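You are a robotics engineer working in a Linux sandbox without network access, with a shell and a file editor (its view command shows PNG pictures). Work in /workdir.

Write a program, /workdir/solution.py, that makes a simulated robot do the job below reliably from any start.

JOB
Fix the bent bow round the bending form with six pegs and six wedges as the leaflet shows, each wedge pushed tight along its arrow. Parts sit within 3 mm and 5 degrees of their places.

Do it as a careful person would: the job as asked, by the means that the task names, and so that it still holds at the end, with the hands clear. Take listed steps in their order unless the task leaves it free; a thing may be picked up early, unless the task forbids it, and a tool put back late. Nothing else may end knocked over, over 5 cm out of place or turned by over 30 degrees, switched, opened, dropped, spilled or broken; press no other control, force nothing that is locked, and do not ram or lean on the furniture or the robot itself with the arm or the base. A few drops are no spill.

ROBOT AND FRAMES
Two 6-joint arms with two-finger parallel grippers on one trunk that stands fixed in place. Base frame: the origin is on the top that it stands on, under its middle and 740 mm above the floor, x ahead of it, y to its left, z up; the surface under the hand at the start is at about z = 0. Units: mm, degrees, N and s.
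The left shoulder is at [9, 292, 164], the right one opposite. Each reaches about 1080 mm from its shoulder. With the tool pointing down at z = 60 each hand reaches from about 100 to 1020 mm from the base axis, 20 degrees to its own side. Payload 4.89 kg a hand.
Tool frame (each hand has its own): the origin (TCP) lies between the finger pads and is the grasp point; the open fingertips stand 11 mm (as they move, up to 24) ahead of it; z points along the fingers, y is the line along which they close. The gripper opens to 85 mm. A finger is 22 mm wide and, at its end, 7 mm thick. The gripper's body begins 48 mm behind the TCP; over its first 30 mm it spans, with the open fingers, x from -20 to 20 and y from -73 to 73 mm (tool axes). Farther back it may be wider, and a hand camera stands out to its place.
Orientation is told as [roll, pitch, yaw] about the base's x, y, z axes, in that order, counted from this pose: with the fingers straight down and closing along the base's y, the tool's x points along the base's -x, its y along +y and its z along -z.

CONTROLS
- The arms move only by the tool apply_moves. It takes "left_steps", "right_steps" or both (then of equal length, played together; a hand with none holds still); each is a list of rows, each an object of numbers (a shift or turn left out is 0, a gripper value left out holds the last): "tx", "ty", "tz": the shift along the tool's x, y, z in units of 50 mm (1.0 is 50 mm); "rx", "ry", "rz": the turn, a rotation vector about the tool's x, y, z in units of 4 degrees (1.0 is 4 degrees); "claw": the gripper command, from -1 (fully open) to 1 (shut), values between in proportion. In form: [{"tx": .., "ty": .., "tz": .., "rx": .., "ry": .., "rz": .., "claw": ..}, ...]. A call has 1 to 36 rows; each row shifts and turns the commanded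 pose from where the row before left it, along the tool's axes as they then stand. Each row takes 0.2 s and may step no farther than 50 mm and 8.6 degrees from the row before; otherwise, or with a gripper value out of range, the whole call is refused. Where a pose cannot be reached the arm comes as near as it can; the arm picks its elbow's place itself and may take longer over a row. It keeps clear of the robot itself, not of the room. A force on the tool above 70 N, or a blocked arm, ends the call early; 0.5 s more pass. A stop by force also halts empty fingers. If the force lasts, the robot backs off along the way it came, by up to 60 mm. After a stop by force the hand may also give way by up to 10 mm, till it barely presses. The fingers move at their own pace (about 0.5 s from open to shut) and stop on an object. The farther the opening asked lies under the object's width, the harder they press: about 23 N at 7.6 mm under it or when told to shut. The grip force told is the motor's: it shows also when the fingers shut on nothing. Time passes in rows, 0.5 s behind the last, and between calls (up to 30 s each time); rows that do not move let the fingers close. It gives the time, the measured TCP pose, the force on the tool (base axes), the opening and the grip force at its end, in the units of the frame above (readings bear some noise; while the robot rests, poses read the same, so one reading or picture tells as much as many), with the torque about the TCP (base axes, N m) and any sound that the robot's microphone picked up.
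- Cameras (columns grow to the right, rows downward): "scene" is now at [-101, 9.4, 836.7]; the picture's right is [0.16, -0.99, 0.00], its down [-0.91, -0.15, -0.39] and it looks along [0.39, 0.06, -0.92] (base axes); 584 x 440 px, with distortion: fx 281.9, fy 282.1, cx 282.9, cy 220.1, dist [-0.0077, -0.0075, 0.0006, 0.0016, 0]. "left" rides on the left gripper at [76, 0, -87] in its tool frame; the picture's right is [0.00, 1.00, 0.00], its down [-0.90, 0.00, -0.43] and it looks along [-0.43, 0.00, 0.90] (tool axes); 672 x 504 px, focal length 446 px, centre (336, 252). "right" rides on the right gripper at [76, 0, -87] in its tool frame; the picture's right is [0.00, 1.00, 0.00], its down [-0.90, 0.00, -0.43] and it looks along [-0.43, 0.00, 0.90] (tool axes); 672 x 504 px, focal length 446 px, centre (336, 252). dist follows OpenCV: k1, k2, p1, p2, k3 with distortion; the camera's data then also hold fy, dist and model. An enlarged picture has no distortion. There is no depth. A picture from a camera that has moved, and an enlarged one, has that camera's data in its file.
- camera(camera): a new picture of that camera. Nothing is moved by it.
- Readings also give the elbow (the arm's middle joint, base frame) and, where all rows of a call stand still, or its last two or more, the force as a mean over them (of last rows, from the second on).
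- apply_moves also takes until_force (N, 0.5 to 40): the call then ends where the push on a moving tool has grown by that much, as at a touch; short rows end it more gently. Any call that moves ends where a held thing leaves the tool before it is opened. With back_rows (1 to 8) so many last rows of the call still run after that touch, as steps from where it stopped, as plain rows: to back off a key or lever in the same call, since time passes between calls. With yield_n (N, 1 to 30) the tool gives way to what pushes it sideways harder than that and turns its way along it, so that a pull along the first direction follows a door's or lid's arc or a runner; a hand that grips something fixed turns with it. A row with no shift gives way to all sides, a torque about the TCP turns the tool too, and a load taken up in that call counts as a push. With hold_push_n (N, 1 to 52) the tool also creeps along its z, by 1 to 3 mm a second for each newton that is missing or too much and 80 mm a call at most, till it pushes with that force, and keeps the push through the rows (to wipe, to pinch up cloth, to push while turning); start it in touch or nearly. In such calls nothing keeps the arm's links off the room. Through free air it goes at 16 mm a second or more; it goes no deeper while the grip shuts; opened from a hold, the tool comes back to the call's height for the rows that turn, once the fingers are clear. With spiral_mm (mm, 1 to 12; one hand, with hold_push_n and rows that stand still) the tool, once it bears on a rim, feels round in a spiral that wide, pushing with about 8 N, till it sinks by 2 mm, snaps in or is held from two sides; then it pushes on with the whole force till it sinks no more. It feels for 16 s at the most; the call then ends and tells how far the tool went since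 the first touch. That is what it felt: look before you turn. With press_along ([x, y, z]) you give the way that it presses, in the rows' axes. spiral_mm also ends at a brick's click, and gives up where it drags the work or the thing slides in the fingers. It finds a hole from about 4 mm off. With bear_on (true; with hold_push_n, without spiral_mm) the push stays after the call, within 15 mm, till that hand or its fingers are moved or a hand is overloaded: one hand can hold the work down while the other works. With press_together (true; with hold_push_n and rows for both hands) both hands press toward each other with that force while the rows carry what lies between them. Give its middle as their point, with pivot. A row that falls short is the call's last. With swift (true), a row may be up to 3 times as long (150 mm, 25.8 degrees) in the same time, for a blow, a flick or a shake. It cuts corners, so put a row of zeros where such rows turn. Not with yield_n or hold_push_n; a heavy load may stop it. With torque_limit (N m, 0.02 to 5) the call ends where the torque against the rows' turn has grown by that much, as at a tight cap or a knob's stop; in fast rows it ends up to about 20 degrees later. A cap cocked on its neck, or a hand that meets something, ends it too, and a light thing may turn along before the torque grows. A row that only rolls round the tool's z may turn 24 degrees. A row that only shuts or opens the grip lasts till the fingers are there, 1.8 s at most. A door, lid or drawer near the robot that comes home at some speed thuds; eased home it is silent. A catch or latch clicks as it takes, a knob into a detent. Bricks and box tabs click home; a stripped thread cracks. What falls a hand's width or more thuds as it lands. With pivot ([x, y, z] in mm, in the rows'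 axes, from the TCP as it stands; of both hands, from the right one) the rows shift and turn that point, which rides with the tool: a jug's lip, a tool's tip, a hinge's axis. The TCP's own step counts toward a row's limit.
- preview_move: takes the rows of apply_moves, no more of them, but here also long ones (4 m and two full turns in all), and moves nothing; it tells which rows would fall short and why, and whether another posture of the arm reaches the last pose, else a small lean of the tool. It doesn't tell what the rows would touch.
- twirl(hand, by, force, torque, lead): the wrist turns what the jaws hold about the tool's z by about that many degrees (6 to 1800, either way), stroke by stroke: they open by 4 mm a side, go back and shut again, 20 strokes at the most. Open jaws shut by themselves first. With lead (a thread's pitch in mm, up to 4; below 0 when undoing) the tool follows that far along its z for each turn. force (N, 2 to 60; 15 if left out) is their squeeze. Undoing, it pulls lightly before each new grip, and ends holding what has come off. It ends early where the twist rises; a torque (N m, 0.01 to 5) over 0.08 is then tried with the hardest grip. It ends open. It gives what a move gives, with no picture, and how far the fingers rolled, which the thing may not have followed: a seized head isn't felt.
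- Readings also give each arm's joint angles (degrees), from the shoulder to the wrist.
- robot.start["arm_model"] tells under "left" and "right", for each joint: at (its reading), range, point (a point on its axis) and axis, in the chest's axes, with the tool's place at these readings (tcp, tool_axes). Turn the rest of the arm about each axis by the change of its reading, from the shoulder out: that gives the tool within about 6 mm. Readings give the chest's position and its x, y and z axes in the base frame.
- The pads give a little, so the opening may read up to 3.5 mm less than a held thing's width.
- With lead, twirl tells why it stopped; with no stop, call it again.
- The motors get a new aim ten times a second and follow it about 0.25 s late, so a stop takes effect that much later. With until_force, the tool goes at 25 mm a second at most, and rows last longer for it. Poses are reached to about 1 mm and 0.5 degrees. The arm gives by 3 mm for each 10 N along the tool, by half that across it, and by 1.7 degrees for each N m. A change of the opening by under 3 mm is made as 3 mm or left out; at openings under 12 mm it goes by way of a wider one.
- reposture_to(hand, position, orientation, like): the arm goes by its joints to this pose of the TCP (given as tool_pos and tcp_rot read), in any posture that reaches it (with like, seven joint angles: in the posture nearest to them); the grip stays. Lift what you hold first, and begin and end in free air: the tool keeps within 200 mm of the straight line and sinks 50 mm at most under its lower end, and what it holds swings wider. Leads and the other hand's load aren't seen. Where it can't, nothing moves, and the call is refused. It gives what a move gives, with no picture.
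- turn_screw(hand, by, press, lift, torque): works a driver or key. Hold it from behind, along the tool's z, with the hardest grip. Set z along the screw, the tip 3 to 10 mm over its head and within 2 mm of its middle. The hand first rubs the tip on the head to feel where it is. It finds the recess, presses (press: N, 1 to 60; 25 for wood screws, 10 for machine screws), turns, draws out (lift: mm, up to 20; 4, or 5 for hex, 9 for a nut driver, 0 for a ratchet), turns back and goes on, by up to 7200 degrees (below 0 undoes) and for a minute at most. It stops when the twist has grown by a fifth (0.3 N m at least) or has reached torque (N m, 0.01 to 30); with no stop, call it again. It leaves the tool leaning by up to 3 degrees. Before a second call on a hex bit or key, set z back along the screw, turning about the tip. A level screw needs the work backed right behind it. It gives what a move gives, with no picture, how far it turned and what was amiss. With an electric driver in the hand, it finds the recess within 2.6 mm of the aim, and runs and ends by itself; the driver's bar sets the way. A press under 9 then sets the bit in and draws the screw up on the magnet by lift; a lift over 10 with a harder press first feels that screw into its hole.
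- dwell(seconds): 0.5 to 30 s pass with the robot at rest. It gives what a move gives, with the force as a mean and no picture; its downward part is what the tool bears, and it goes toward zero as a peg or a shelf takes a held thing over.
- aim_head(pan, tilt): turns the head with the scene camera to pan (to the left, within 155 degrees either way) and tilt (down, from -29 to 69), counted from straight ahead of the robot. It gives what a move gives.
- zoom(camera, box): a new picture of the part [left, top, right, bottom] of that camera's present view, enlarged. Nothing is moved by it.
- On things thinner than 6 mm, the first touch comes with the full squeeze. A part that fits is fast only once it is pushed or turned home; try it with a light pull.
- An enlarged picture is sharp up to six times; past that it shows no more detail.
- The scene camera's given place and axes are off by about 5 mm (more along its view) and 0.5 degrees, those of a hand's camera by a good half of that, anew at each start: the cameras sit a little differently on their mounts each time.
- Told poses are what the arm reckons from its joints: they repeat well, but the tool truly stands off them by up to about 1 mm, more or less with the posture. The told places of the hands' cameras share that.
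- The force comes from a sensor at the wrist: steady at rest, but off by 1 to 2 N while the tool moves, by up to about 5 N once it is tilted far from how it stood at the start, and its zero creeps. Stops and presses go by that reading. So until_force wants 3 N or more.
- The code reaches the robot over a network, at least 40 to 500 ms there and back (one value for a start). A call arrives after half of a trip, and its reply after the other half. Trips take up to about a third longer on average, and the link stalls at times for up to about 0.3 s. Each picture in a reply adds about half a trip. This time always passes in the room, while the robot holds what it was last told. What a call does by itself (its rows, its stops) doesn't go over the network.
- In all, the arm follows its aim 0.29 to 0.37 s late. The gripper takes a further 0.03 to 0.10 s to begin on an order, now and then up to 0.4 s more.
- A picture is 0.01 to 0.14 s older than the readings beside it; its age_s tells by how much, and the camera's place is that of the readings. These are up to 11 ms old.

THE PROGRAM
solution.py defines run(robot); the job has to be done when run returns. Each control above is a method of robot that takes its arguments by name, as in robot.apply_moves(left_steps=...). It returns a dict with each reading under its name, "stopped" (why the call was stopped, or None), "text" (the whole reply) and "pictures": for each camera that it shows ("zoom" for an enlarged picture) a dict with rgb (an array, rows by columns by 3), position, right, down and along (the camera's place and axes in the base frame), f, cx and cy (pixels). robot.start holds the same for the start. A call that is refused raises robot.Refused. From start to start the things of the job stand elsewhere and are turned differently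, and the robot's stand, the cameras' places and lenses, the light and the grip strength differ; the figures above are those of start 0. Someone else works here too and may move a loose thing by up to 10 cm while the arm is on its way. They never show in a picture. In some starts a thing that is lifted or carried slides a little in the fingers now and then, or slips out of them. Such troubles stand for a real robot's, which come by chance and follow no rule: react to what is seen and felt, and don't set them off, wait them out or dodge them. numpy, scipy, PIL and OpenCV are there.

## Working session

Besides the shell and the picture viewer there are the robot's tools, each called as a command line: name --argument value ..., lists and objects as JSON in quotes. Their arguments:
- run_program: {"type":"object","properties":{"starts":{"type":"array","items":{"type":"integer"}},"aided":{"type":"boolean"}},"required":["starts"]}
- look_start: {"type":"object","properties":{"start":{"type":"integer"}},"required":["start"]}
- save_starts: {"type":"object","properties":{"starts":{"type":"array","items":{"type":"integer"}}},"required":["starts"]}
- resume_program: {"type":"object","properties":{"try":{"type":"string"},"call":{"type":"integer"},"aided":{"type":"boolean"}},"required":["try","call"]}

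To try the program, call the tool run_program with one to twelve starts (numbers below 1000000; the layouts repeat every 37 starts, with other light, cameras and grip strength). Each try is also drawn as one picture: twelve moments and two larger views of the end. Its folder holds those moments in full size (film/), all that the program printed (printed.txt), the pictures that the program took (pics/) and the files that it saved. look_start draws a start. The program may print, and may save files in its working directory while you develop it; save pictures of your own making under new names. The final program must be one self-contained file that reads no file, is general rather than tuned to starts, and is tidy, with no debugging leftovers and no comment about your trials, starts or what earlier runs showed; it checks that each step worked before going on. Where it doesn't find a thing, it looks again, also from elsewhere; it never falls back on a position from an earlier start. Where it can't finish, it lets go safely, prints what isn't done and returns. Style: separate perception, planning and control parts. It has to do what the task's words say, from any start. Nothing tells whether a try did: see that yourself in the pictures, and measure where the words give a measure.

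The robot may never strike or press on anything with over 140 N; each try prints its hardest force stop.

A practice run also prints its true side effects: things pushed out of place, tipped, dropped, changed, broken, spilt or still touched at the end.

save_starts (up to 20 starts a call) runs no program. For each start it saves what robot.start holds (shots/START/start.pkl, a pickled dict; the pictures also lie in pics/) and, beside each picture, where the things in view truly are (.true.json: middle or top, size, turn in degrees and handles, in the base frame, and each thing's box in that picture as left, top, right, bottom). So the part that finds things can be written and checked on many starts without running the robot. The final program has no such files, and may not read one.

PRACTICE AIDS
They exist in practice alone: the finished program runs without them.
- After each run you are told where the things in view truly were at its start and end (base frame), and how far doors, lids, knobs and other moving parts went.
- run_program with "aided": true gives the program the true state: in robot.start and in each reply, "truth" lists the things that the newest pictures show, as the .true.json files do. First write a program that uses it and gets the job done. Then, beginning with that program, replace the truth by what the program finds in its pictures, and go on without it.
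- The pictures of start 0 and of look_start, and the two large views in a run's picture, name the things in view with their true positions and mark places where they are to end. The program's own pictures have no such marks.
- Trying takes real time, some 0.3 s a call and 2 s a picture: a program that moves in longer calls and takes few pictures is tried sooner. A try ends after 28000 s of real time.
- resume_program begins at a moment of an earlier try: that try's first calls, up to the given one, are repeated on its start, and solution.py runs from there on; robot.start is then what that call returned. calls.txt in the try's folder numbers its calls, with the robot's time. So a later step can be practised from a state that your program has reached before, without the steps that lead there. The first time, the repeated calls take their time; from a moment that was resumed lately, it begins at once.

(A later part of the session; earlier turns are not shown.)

View /workdir/dev/a.png

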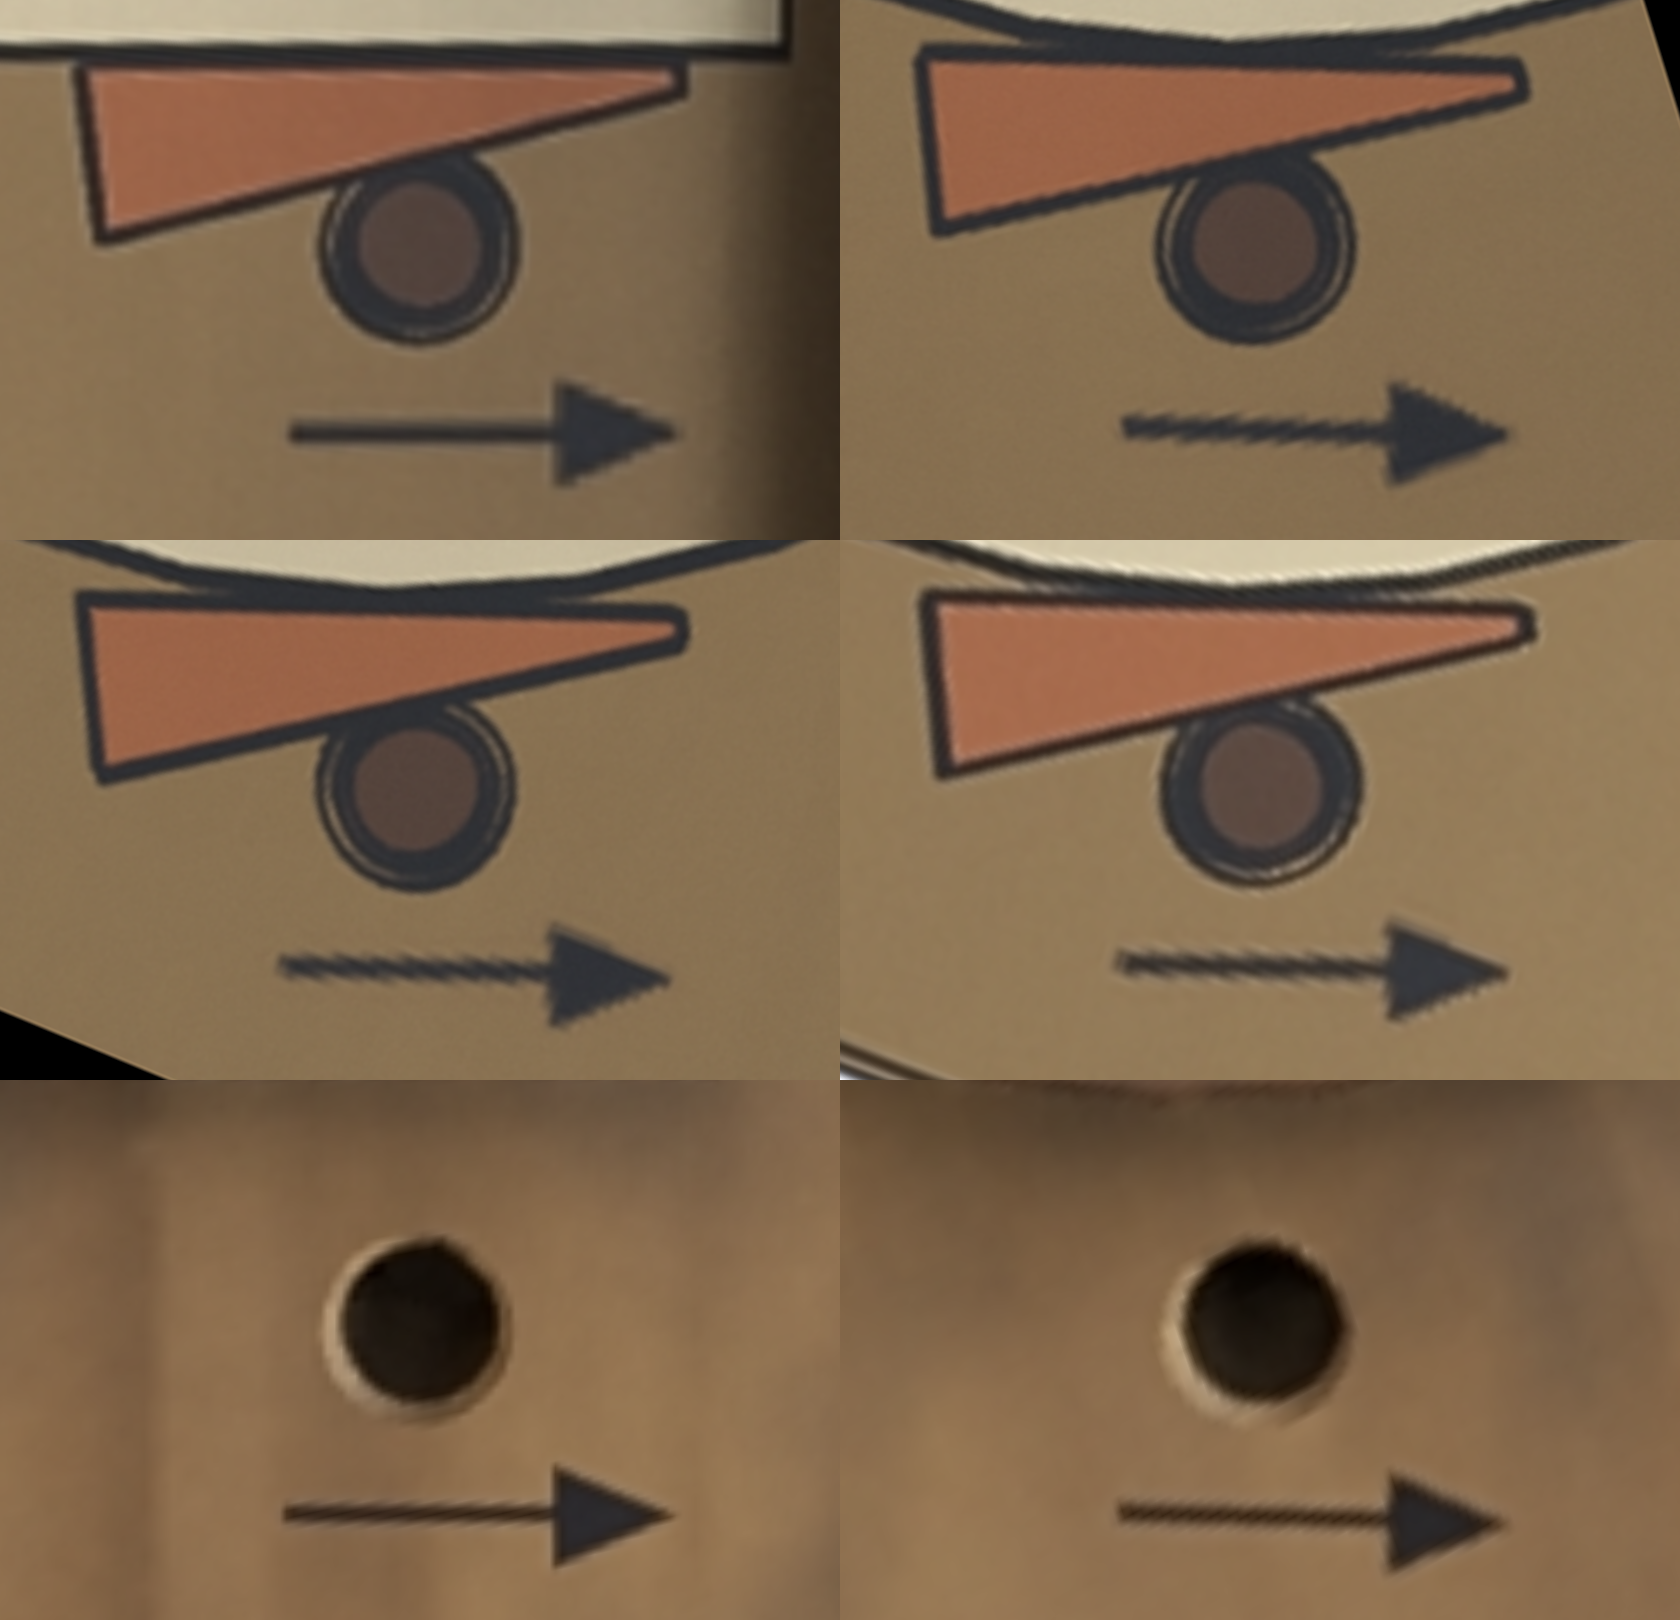

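```bash
cd /workdir && ls && cat build.sh && wc -l src/* dev/*.py
```

```text
__pycache__
build.sh
dev
log.txt
pics
runs
shots
solution.py
src
start0
#!/bin/bash
# build.sh [tail]  -> solution.py
cd /workdir; cat src/*.py $@ > solution.py; python3 -m py_compile solution.py
   23 src/00_head.py
  220 src/10_geometry.py
  297 src/20_perception.py
   12 dev/ba0.py
   69 dev/ba1.py
   29 dev/base.py
   34 dev/colours.py
   47 dev/exp1.py
   36 dev/exp2.py
   45 dev/exp3.py
   50 dev/exp4.py
   80 dev/exp_base.py
   15 dev/grip.py
   19 dev/layouts.py
   62 dev/leaf.py
   37 dev/meas.py
   13 dev/mont.py
   17 dev/survey.py
   21 dev/t_cal.py
   29 dev/t_fit.py
   39 dev/tools.py
   16 dev/viz.py
 1210 total
```

```bash
cd /workdir && cat src/00_head.py src/10_geometry.py src/20_perception.py
```

```text
"""Wedge a bent bow round a bending form.

The leaflet's steps are: lay the bow round the form, set the six pegs, drive
the three wedges on the left and then the three on the right.

The file has five parts: geometry, perception, planning, control and the job.
Lengths are in mm, angles in degrees, forces in N; a pose is a 4 x 4 matrix.
"""

import itertools
from collections import namedtuple

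import cv2
import numpy as np
from scipy import ndimage
from scipy.optimize import least_squares
from scipy.spatial.transform import Rotation


class Trouble(Exception):
    """A step did not work out; it may be tried again."""


# =============================================================================
# Geometry: poses and the shapes of the parts
# =============================================================================

def shift(x=0.0, y=0.0, z=0.0):
    pose = np.eye(4)
    pose[:3, 3] = x, y, z
    return pose


def turn(x=0.0, y=0.0, z=0.0):
    """The pose for a rotation vector."""
    pose = np.eye(4)
    pose[:3, :3] = Rotation.from_rotvec([x, y, z], degrees=True).as_matrix()
    return pose


def step_pose(six):
    return shift(*six[:3]) @ turn(*six[3:])


def level(x, y, z, yaw):
    return shift(x, y, z) @ turn(z=yaw)


def inverse(pose):
    return np.linalg.inv(pose)


def carry(pose, points):
    return np.asarray(points, float) @ pose[:3, :3].T + pose[:3, 3]


def place_of(pose):
    return pose[:3, 3]


def yaw_of(pose):
    return np.degrees(np.arctan2(pose[1, 0], pose[0, 0]))


def tilt_of(pose):
    """The angle between a pose's z axis and the vertical, up or down."""
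    return np.degrees(np.arccos(min(1.0, abs(pose[2, 2]))))


def rotation_of(pose):
    return Rotation.from_matrix(pose[:3, :3]).as_rotvec(degrees=True)


def apart(a, b):
    """The distance between two poses as seen from above."""
    return np.linalg.norm(a[:2, 3] - b[:2, 3])


def difference(a, b):
    """The distance and the angle between two poses."""
    between = inverse(a) @ b
    return np.linalg.norm(place_of(between)), np.linalg.norm(rotation_of(between))


def wrap(angle):
    return (angle + 180.0) % 360.0 - 180.0


def unit(vectors):
    return vectors / np.maximum(np.linalg.norm(vectors, axis=-1, keepdims=True), 1e-9)


def circle(angles):
    angles = np.radians(angles)
    return np.stack([np.cos(angles), np.sin(angles), np.zeros_like(angles)], -1)


def lattice(xs, ys, zs):
    return np.array(list(itertools.product(xs, ys, zs)), float)


class Shape:
    """An upright prism with chamfered rims, as points along its edges.

    Each point has the direction of its edge and the normals of the two faces
    that meet there. The origin lies at half height.
    """

    def __init__(self, outline, height, chamfer, spacing):
        outline = np.array(outline, float)[:, :2]
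        self.height = height
        self.low = np.r_[outline.min(0), -height / 2]
        self.high = np.r_[outline.max(0), height / 2]
        sides = unit(np.roll(outline, -1, 0) - outline)
        outward = np.c_[sides[:, 1], -sides[:, 0], np.zeros(len(sides))]
        before = np.roll(outward, 1, 0)
        mitre = (outward + before) / (1 + (outward * before).sum(1, keepdims=True))
        up = np.tile([0.0, 0.0, 1.0], (len(outline), 1))
        corners = np.c_[outline, np.zeros(len(outline))]
        wall = up * (height / 2 - chamfer)
        edges = [(corners - wall, corners + wall, before, outward)]
        for sense in (1, -1):
            bevel = unit(outward + sense * up)
            rim = corners - chamfer * mitre + sense * up * height / 2
            for ring, face in ((rim, sense * up), (corners + sense * wall, outward)):
                edges.append((ring, np.roll(ring, -1, 0), face, bevel))
        samples = []
        for start, end, one, other in zip(*(np.vstack(part) for part in zip(*edges))):
            count = max(1, round(np.linalg.norm(end - start) / spacing))
            for share in (np.arange(count) + 0.5) / count:
                samples.append((start + share * (end - start), unit(end - start), one, other))
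        self.points, self.tangents, self.faces, self.other_faces = map(np.array, zip(*samples))
        self.sharp = (self.faces * self.other_faces).sum(1) < 0.8

    def edges(self, pose, eye, creases=False):
        """Points on the outline as seen from eye, and the way out across it."""
        points = carry(pose, self.points)
        axes = pose[:3, :3].T
        sight = unit(points - eye)
        one, other = self.faces @ axes, self.other_faces @ axes
        sees_one, sees_other = (one * sight).sum(1) < 0, (other * sight).sum(1) < 0
        across = np.cross(self.tangents @ axes, sight)
        chosen = sees_one != sees_other
        if creases:
            chosen = sees_one & sees_other & self.sharp
        chosen &= np.linalg.norm(across, axis=1) > 0.25
        across = unit(across) * np.sign((across * (one + other)).sum(1, keepdims=True))
        return points[chosen], across[chosen]

    def lowest(self, pose):
        return carry(pose, self.points)[:, 2].min()


def oblong(length, width):
    return np.array([(-1, -1), (1, -1), (1, 1), (-1, 1)]) * (length / 2, width / 2)


def bow_outline(inner, outer, leg):
    arc = circle(np.linspace(-90, 90, 25))[:, :2]
    return np.vstack([[(-leg, -outer)], arc * outer, [(-leg, outer), (-leg, inner)],
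                      arc[::-1] * inner, [(-leg, -inner)]])


# The bow and the board have their origin at the centre of the arc and x toward
# the crown; the wedge has x toward its thin end.
BOW_INNER, BOW_OUTER, BOW_LEG = 100.2, 114.2, 95.0
BOW_MIDDLE = (BOW_INNER + BOW_OUTER) / 2
WEDGE_LENGTH, WEDGE_THICK, WEDGE_THIN = 60.0, 18.0, 4.0
WEDGE_TAPER = np.degrees(np.arctan((WEDGE_THICK - WEDGE_THIN) / 2 / WEDGE_LENGTH))
PEG_RADIUS = 8.0

BOW = Shape(bow_outline(BOW_INNER, BOW_OUTER, BOW_LEG), 20.0, 0.6, 7.0)
WEDGE = Shape([(-30, -9), (30, -2), (30, 2), (-30, 9)], 22.0, 0.5, 2.5)
PEG = Shape(circle(np.arange(0, 360, 15)) * PEG_RADIUS, 68.0, 1.5, 3.0)
BLOCK = Shape(oblong(145, 95), 26.0, 1.5, 6.0)
LEAFLET = Shape(oblong(297, 420), 3.0, 0.5, 12.0)

LEAFLET_LEAN = shift(z=132.5) @ turn(y=-63.0)
PEG_FOOT = 6.0  # height of a peg's foot, in the block and in the board
BLOCK_SLOTS = lattice((-50, 0, 50), (-25, 25), [0])

BOARD_TOP, FORM_TOP = 30.0, 54.0
BOARD_LOW, BOARD_HIGH = np.array([-124.0, -172.0, 0.0]), np.array([162.0, 172.0, BOARD_TOP])
FORM_RADIUS, FORM_BACK = 100.0, -90.0
HOLE_RADIUS, SCREW_RADIUS, HOLE_OFFSET = 7.9, 4.4, 18.7
SCREWS = np.vstack([lattice((-110.2, 148.2), (-157.8, 157.8), [BOARD_TOP + 0.6]),
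                    lattice([-50], (-50, 50), [FORM_TOP + 0.6]), [(50, 0, FORM_TOP + 0.6)]])


class Station:
    """One hole of the board with its arrow.

    The frame lies on the board at the bow's outer face with x along the arrow;
    the hole is on the side that `side` (1 left, -1 right) gives for -y.
    """

    def __init__(self, name, side, angle, down_leg=0.0):
        self.name, self.side, self.on_leg = name, side, down_leg > 0
        self.frame = (turn(z=side * angle) @ shift(BOW_OUTER, side * down_leg, BOARD_TOP)
                      @ turn(z=side * 90))
        self.hole = carry(self.frame, (0, -side * HOLE_OFFSET, 0))
        self.peg = shift(*self.hole[:2], PEG_FOOT + PEG.height / 2)
        self.seat = self.wedge_at(WEDGE_LENGTH / 2 - 1.0, 0.0, 0.0)

    def wedge_at(self, advance, gap, swing):
        """A wedge's pose, its tip `advance` past the peg and `gap` off the bow,
        its thick end swung out by `swing`."""
        return (self.frame @ shift(advance, -self.side * gap, WEDGE.height / 2)
                @ turn(z=self.side * (swing + WEDGE_TAPER))
                @ shift(-WEDGE_LENGTH / 2, -self.side * WEDGE_THIN / 2))


# On each side the crown comes first, to seat the bow, and the leg before the
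# shoulder, whose wedge would lie in its way.
STATIONS = [Station(f"{word} {name}", side, *where)
            for word, side in (("left", 1), ("right", -1))
            for name, where in (("crown", (21.4,)), ("leg", (90.0, 58.4)), ("shoulder", (71.4,)))]
HOLES = np.array([station.hole for station in STATIONS]) - (0, 0, 1.0)
BOW_SEAT = shift(z=BOARD_TOP + BOW.height / 2)

# The gripper, in its tool frame.
FINGERS_DOWN = turn(y=180)
FINGERTIP, FINGER_HALF_WIDTH, FULL_OPENING = 24.0, 11.0, 85.0
CAMERA_PLACE, CAMERA_LEAN = np.array([76.0, 0.0, -87.0]), 25.4


def fingertip_reach(opening):
    """How far the fingertips stand ahead of the TCP."""
    return np.interp(opening, (0, 20, 40, 60, 85), (FINGERTIP, 24, 22.5, 19, 11))


def gripper_boxes(opening):
    """The gripper as boxes (low corner, high corner)."""
    tip, half = fingertip_reach(opening), opening / 2
    one_side = [((-11, half, tip - 6), (11, half + 7, tip)),
                ((-11, half, tip - 24), (11, half + 15, tip - 6)),
                ((-11, half, tip - 40), (11, half + 20, tip - 24)),
                ((-16, half, tip - 65), (16, min(half + 42, 73), tip - 40)),
                ((-20, 0, -85), (20, 73, max(-48, tip - 65)))]
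    mirrored = [((a[0], -b[1], a[2]), (b[0], -a[1], b[2])) for a, b in one_side]
    return np.array(one_side + mirrored, float)


# =============================================================================
# Perception: pictures in, poses out
# =============================================================================

Fit = namedtuple("Fit", "pose support seen")
Fit.__doc__ = "A pose, the share of its outline that edges bear out, the share in view."


class View:
    """A picture with its camera's pose. Colours are counted from the table's."""

    def __init__(self, picture, mount, tool=None, opening=FULL_OPENING):
        self.told = np.eye(4)
        self.told[:3] = np.column_stack(
            [picture[key] for key in ("right", "down", "along", "position")])
        self.pose = self.told @ mount
        self.focal, self.centre = picture["f"], np.array([picture["cx"], picture["cy"]])
        self.tool, self.opening = tool, opening
        rgb = np.asarray(picture["rgb"], np.float32)
        self.size = np.array(rgb.shape[1::-1])
        self.tone = np.sqrt(rgb + 4)
        logs = np.log(cv2.GaussianBlur(rgb, (0, 0), 0.8) + 6)
        self.colour = np.dstack([logs[..., 0] - logs[..., 1], logs[..., 1] - logs[..., 2],
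                                 logs[..., 1]])

    @property
    def eye(self):
        return place_of(self.pose)

    def balance(self, table_colour):
        self.red, self.yellow, self.light = (
            np.ascontiguousarray(self.colour[..., i] - np.float32(table_colour[i]))
            for i in range(3))
        self.warm = self.red + self.yellow
        return self

    def pixels(self, points, pose=None):
        local = carry(inverse(self.pose if pose is None else pose), points)
        return self.centre + self.focal * local[..., :2] / np.maximum(local[..., 2:], 1.0)

    def on_plane(self, pixels, z):
        offsets = (np.asarray(pixels, float) - self.centre) / self.focal
        rays = offsets @ self.pose[:3, :2].T + self.pose[:3, 2]
        return self.eye + rays * (z - self.eye[2]) / np.minimum(rays[..., 2:], -1e-3)

    def pixel_size(self, point):
        return np.linalg.norm(point - self.eye) / self.focal

    def sample(self, image, points):
        """The image's values at a grid (rows x columns x 3) of points."""
        pixels = self.pixels(points).astype(np.float32)
        return cv2.remap(image, pixels[..., 0], pixels[..., 1], cv2.INTER_LINEAR,
                         borderMode=cv2.BORDER_REPLICATE)

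    def shows(self, points):
        """Which points lie in the picture and not behind the camera's own gripper."""
        pixels = self.pixels(points)
        shown = ((pixels > 3) & (pixels < self.size - 4)).all(-1)
        if self.tool is not None:
            to_tool = inverse(self.tool)
            eye = carry(to_tool, self.eye)
            rays = carry(to_tool, points) - eye + 1e-9
            for low, high in gripper_boxes(self.opening):
                a, b = (low - 1 - eye) / rays, (high + 1 - eye) / rays
                enters, leaves = np.minimum(a, b).max(-1), np.maximum(a, b).min(-1)
                shown &= ~((enters < leaves) & (enters < 1) & (leaves > 0))
        return shown

    def shows_bare_table(self, points):
        points = np.atleast_2d(points)
        bare = ((np.abs(self.sample(self.warm, points[None])) < 0.17)
                & (np.abs(self.sample(self.light, points[None])) < 0.55))[0]
        return bool((bare & self.shows(points)).all())


def table_colour(views):
    """The colour of the blue table top: the mean of the bluest dull pixels."""
    spots = lattice(np.arange(0, 700, 12), np.arange(-600, 600, 12), [0])
    colours = np.vstack([view.sample(view.colour, spots[None])[0][view.shows(spots)]
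                         for view in views])
    warmth = colours[:, 0] + colours[:, 1]
    dull = colours[:, 2] < np.log(130)
    bluest = np.percentile(warmth[dull], 8)
    return np.median(colours[dull & (warmth < bluest + 0.12)], axis=0)


def ramp(values, low, high):
    return np.clip((values - low) / (high - low), 0, 1).astype(np.float32)


def likeness(view, shape):
    """How much each pixel looks like the material of a shape, from 0 to 1."""
    if shape is WEDGE:
        return ramp(view.red, 0.44, 0.58) * ramp(view.yellow - view.red, 0.18, 0.05)
    if shape is PEG:
        return ramp(view.red, 0.2, 0.35) * ramp(view.light, 0.35, 0.0)
    if shape is LEAFLET:
        return ramp(view.light, 0.45, 0.8) * ramp(view.warm, 0.62, 0.48)
    return ramp(view.warm, 0.35, 0.6) * ramp(view.red, 0.44, 0.36) * ramp(view.light, -0.1, 0.4)


# ---- fitting a shape to a picture

def sweep(view, shape, rest, centre, reach, step, yaws):
    """The pose round `centre` at which a shape best covers its own colour.

    `rest` is the shape's pose at the origin. Returns the pose and its score.
    """
    grain = max(step / 2, view.pixel_size(np.r_[centre[:2], 0]))
    image = ndimage.gaussian_filter(likeness(view, shape),
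                                    0.6 * grain / view.pixel_size(np.r_[centre[:2], 0]))
    offsets = np.arange(-reach, reach + step / 2, step)
    shifts = lattice(offsets, offsets, [0])
    best = (None, -1.0)
    for yaw in yaws:
        pose = level(centre[0], centre[1], 0, yaw) @ rest
        points, across = shape.edges(pose, view.eye)
        every = slice(None, None, max(1, len(points) // 70))
        points, across = points[every], across[every]
        inside = view.sample(image, shifts[:, None] + points - across * (1.5 + grain))
        outside = view.sample(image, shifts[:, None] + points + across * (1.5 + grain))
        scores = (inside - outside).mean(1)
        if scores.max() > best[1]:
            best = (shift(*shifts[scores.argmax()]) @ pose, scores.max())
    return best


def edge_profiles(view, points, across, reach):
    """Offsets across an outline, and the strength of the picture's edges there."""
    step = view.pixel_size(points.mean(0)) / 2
    offsets = np.arange(-np.ceil(reach / step) - 4, np.ceil(reach / step) + 5) * step
    tone = view.sample(view.tone, points[:, None] + across[:, None] * offsets[:, None])
    slope = np.linalg.norm(ndimage.gaussian_filter1d(tone, 1.8, axis=1, order=1), axis=2) * 2
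    peaks = slope >= ndimage.maximum_filter1d(slope, 3, axis=1)
    return offsets, peaks * slope ** 2 / (slope ** 2 + 0.35 ** 2), step * 2


def fit_shape(view, shape, pose, slack, reach=3.0, pivot=None, hidden=None):
    """Draw a shape's edges onto those in the picture.

    `slack` is how far the pose may be off, as shifts and turns in the frame
    `pivot` (level axes at the shape's origin if left out). `hidden` tells for
    points whether something stands in front of them.
    """
    pivot = shift(*place_of(pose)) if pivot is None else pivot
    slack = np.maximum(np.array(slack, float), 1e-4)
    start, change = inverse(pivot) @ pose, np.zeros(6)

    def in_view(points):
        return view.shows(points) & (True if hidden is None else ~hidden(points))

    for width in (reach, reach / 2, 0.0):
        outline, creases = shape.edges(pose, view.eye), shape.edges(pose, view.eye, True)
        points, across = np.vstack([outline[0], creases[0]]), np.vstack([outline[1], creases[1]])
        trust = np.r_[np.ones(len(outline[0])), np.full(len(creases[0]), 0.2)]
        shown = in_view(points)
        if shown.sum() < 12:
            return Fit(pose, 0.0, 0.0)
        points, across, trust = points[shown], across[shown], trust[shown]
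        finest = max(0.4, 0.9 * view.pixel_size(points.mean(0)))
        width = max(width, finest)
        offsets, strength, _ = edge_profiles(view, points, across, 2.5 * width)
        local, direction = carry(inverse(pivot), points), across @ pivot[:3, :3]
        slopes = np.c_[direction, np.radians(np.cross(local, direction))]
        move = np.zeros(6)
        for blur in np.geomspace(width, max(width / 2, finest), 6):
            pull = strength * np.exp(-0.5 * ((offsets - (slopes @ move)[:, None]) / blur) ** 2)
            total = pull.sum(1) + 1e-9
            weight = trust * total / (total + 0.25) / (4 * blur ** 2)
            normal = slopes.T @ (slopes * weight[:, None]) + np.diag(slack ** -2)
            move = np.linalg.solve(
                normal, slopes.T @ (weight * (pull @ offsets) / total) - change / slack ** 2)
        change = change + move
        pose = pivot @ step_pose(change) @ start
    points, across = shape.edges(pose, view.eye)
    shown = in_view(points)
    if shown.sum() < 12:
        return Fit(pose, 0.0, 0.0)
    offsets, strength, pixel = edge_profiles(view, points[shown], across[shown], 2.0)
    near = np.abs(offsets) <= max(0.7, 1.3 * pixel)
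    return Fit(pose, strength[:, near].max(1).mean(), shown.mean())


def colour_share(view, shape, pose, hidden=None):
    """How well the inside of a shape's outline shows its material."""
    points, across = shape.edges(pose, view.eye)
    inside = points - across * 2.5
    shown = view.shows(inside) & (True if hidden is None else ~hidden(inside))
    if not shown.any():
        return 0.0
    return float(view.sample(likeness(view, shape), inside[shown][None]).mean())


# ---- the board, and the cameras' mounts

def find_board(view, centre, reach, yaws):
    """The board's pose from the pattern of its six dark holes, or None."""
    step, rim = 1.5, 160
    offsets = np.arange(-reach - rim, reach + rim, step)
    grid = lattice(offsets, offsets, [BOARD_TOP]).reshape(len(offsets), -1, 3) + (*centre[:2], 0)
    light = view.sample(np.ascontiguousarray(view.colour[..., 2]), grid)
    dark = ndimage.gaussian_filter(light, 11 / step) - ndimage.gaussian_filter(light, 4 / step)
    dark = np.where(view.shows(grid), np.clip(dark, -0.2, 0.3), 0)
    edge = round(rim / step)
    span = len(offsets) - 2 * edge
    best, best_score = None, 0.0
    for yaw in yaws:
        corners = np.round(carry(turn(z=yaw), HOLES)[:, :2] / step).astype(int) + edge
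        score = sum(dark[i:i + span, j:j + span] for i, j in corners)
        i, j = np.unravel_index(score.argmax(), score.shape)
        if score[i, j] > best_score:
            best, best_score = level(*grid[i + edge, j + edge, :2], 0, yaw), score[i, j]
    return best if best_score > 0.75 else None


def find_disc(view, image, centre, radius, reach):
    """The pixel at the middle of a level disc that is darker than its surround."""
    step, rim = 0.5, radius + 4
    offsets = np.arange(-reach - rim, reach + rim + 0.1, step)
    grid = lattice(offsets, offsets, [0]).reshape(len(offsets), -1, 3) + centre
    half = int(rim / step)
    distance = np.hypot(*np.mgrid[-half:half + 1, -half:half + 1]) * step
    pattern = (distance > radius).astype(np.float32)
    match = cv2.matchTemplate(view.sample(image, grid), pattern, cv2.TM_CCOEFF_NORMED)
    i, j = np.unravel_index(match.argmax(), match.shape)
    centre, spokes = grid[i + half, j + half], circle(np.arange(0, 360, 10))
    if match.max() < 0.6 or not view.shows(centre + spokes * (radius + 3)).all():
        return None
    radii = radius + np.arange(-2.5, 2.5, 0.1)
    terms = np.c_[spokes[:, :2], np.ones(len(spokes))]
    for _ in range(2):
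        profiles = view.sample(image, centre + spokes[:, None] * radii[:, None])
        found = radii[ndimage.gaussian_filter1d(profiles, 3, axis=1, order=1).argmax(1)]
        ring = least_squares(lambda x: terms @ x - found, [0, 0, radius],
                             loss="soft_l1", f_scale=0.2)
        centre = centre + (*ring.x[:2], 0)
    return view.pixels(centre) if np.median(np.abs(ring.fun)) < 0.3 else None


def board_marks(view, board, reach):
    """The holes and screws that a view shows: their board points and pixels."""
    brightness = np.ascontiguousarray(view.tone.sum(2))
    warmth = view.colour[..., 0] + view.colour[..., 1]
    marks = [(point, find_disc(view, image, carry(board, point), radius, reach))
             for points, image, radius in ((HOLES, brightness, HOLE_RADIUS),
                                           (SCREWS, warmth, SCREW_RADIUS))
             for point in points]
    marks = [mark for mark in marks if mark[1] is not None]
    return (np.array([mark[0] for mark in marks]).reshape(-1, 3),
            np.array([mark[1] for mark in marks]).reshape(-1, 2))


def calibrate(views, board):
    """A hand camera's true mount and the board's pose, from views all round it."""
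    yaws = yaw_of(board) + np.arange(-3, 3.1, 1.0)
    guesses = [find_board(view, place_of(board), 35, yaws) for view in views]
    guesses = [board if guess is None else guess for guess in guesses]
    unknown = np.r_[np.zeros(6), board[:2, 3], yaw_of(board)]

    def unpack(x):
        return step_pose(x[:6]), level(x[6], x[7], 0, x[8])

    for reach in (7, 3):
        marks = [board_marks(*pair, reach) for pair in zip(views, guesses)]
        if sum(len(points) >= 4 for points, _ in marks) < 3:
            raise Trouble("too few of the board's holes and screws were seen")

        def misses(x):
            mount, pose = unpack(x)
            errors = [(view.pixels(carry(pose, points), view.told @ mount) - pixels).ravel()
                      for view, (points, pixels) in zip(views, marks)]
            return np.concatenate(errors + [x[:3] / 10, x[3:6]])

        solution = least_squares(misses, unknown, loss="soft_l1", f_scale=0.7)
        unknown = solution.x
        mount, board = unpack(unknown)
        guesses = [board] * len(views)
        for view in views:
            view.pose = view.told @ mount
    if np.median(np.abs(solution.fun)) > 1.0:
        raise Trouble("the views of the board do not agree")
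    return mount, board


def refine_board(view, board):
    """The board's pose as this one view has it."""
    points, pixels = board_marks(view, board, 3)
    if len(points) < 4:
        return board

    def misses(x):
        return (view.pixels(carry(board @ level(x[0], x[1], 0, x[2]), points)) - pixels).ravel()

    x = least_squares(misses, np.zeros(3), loss="soft_l1", f_scale=0.5).x
    return board @ level(x[0], x[1], 0, x[2])
```

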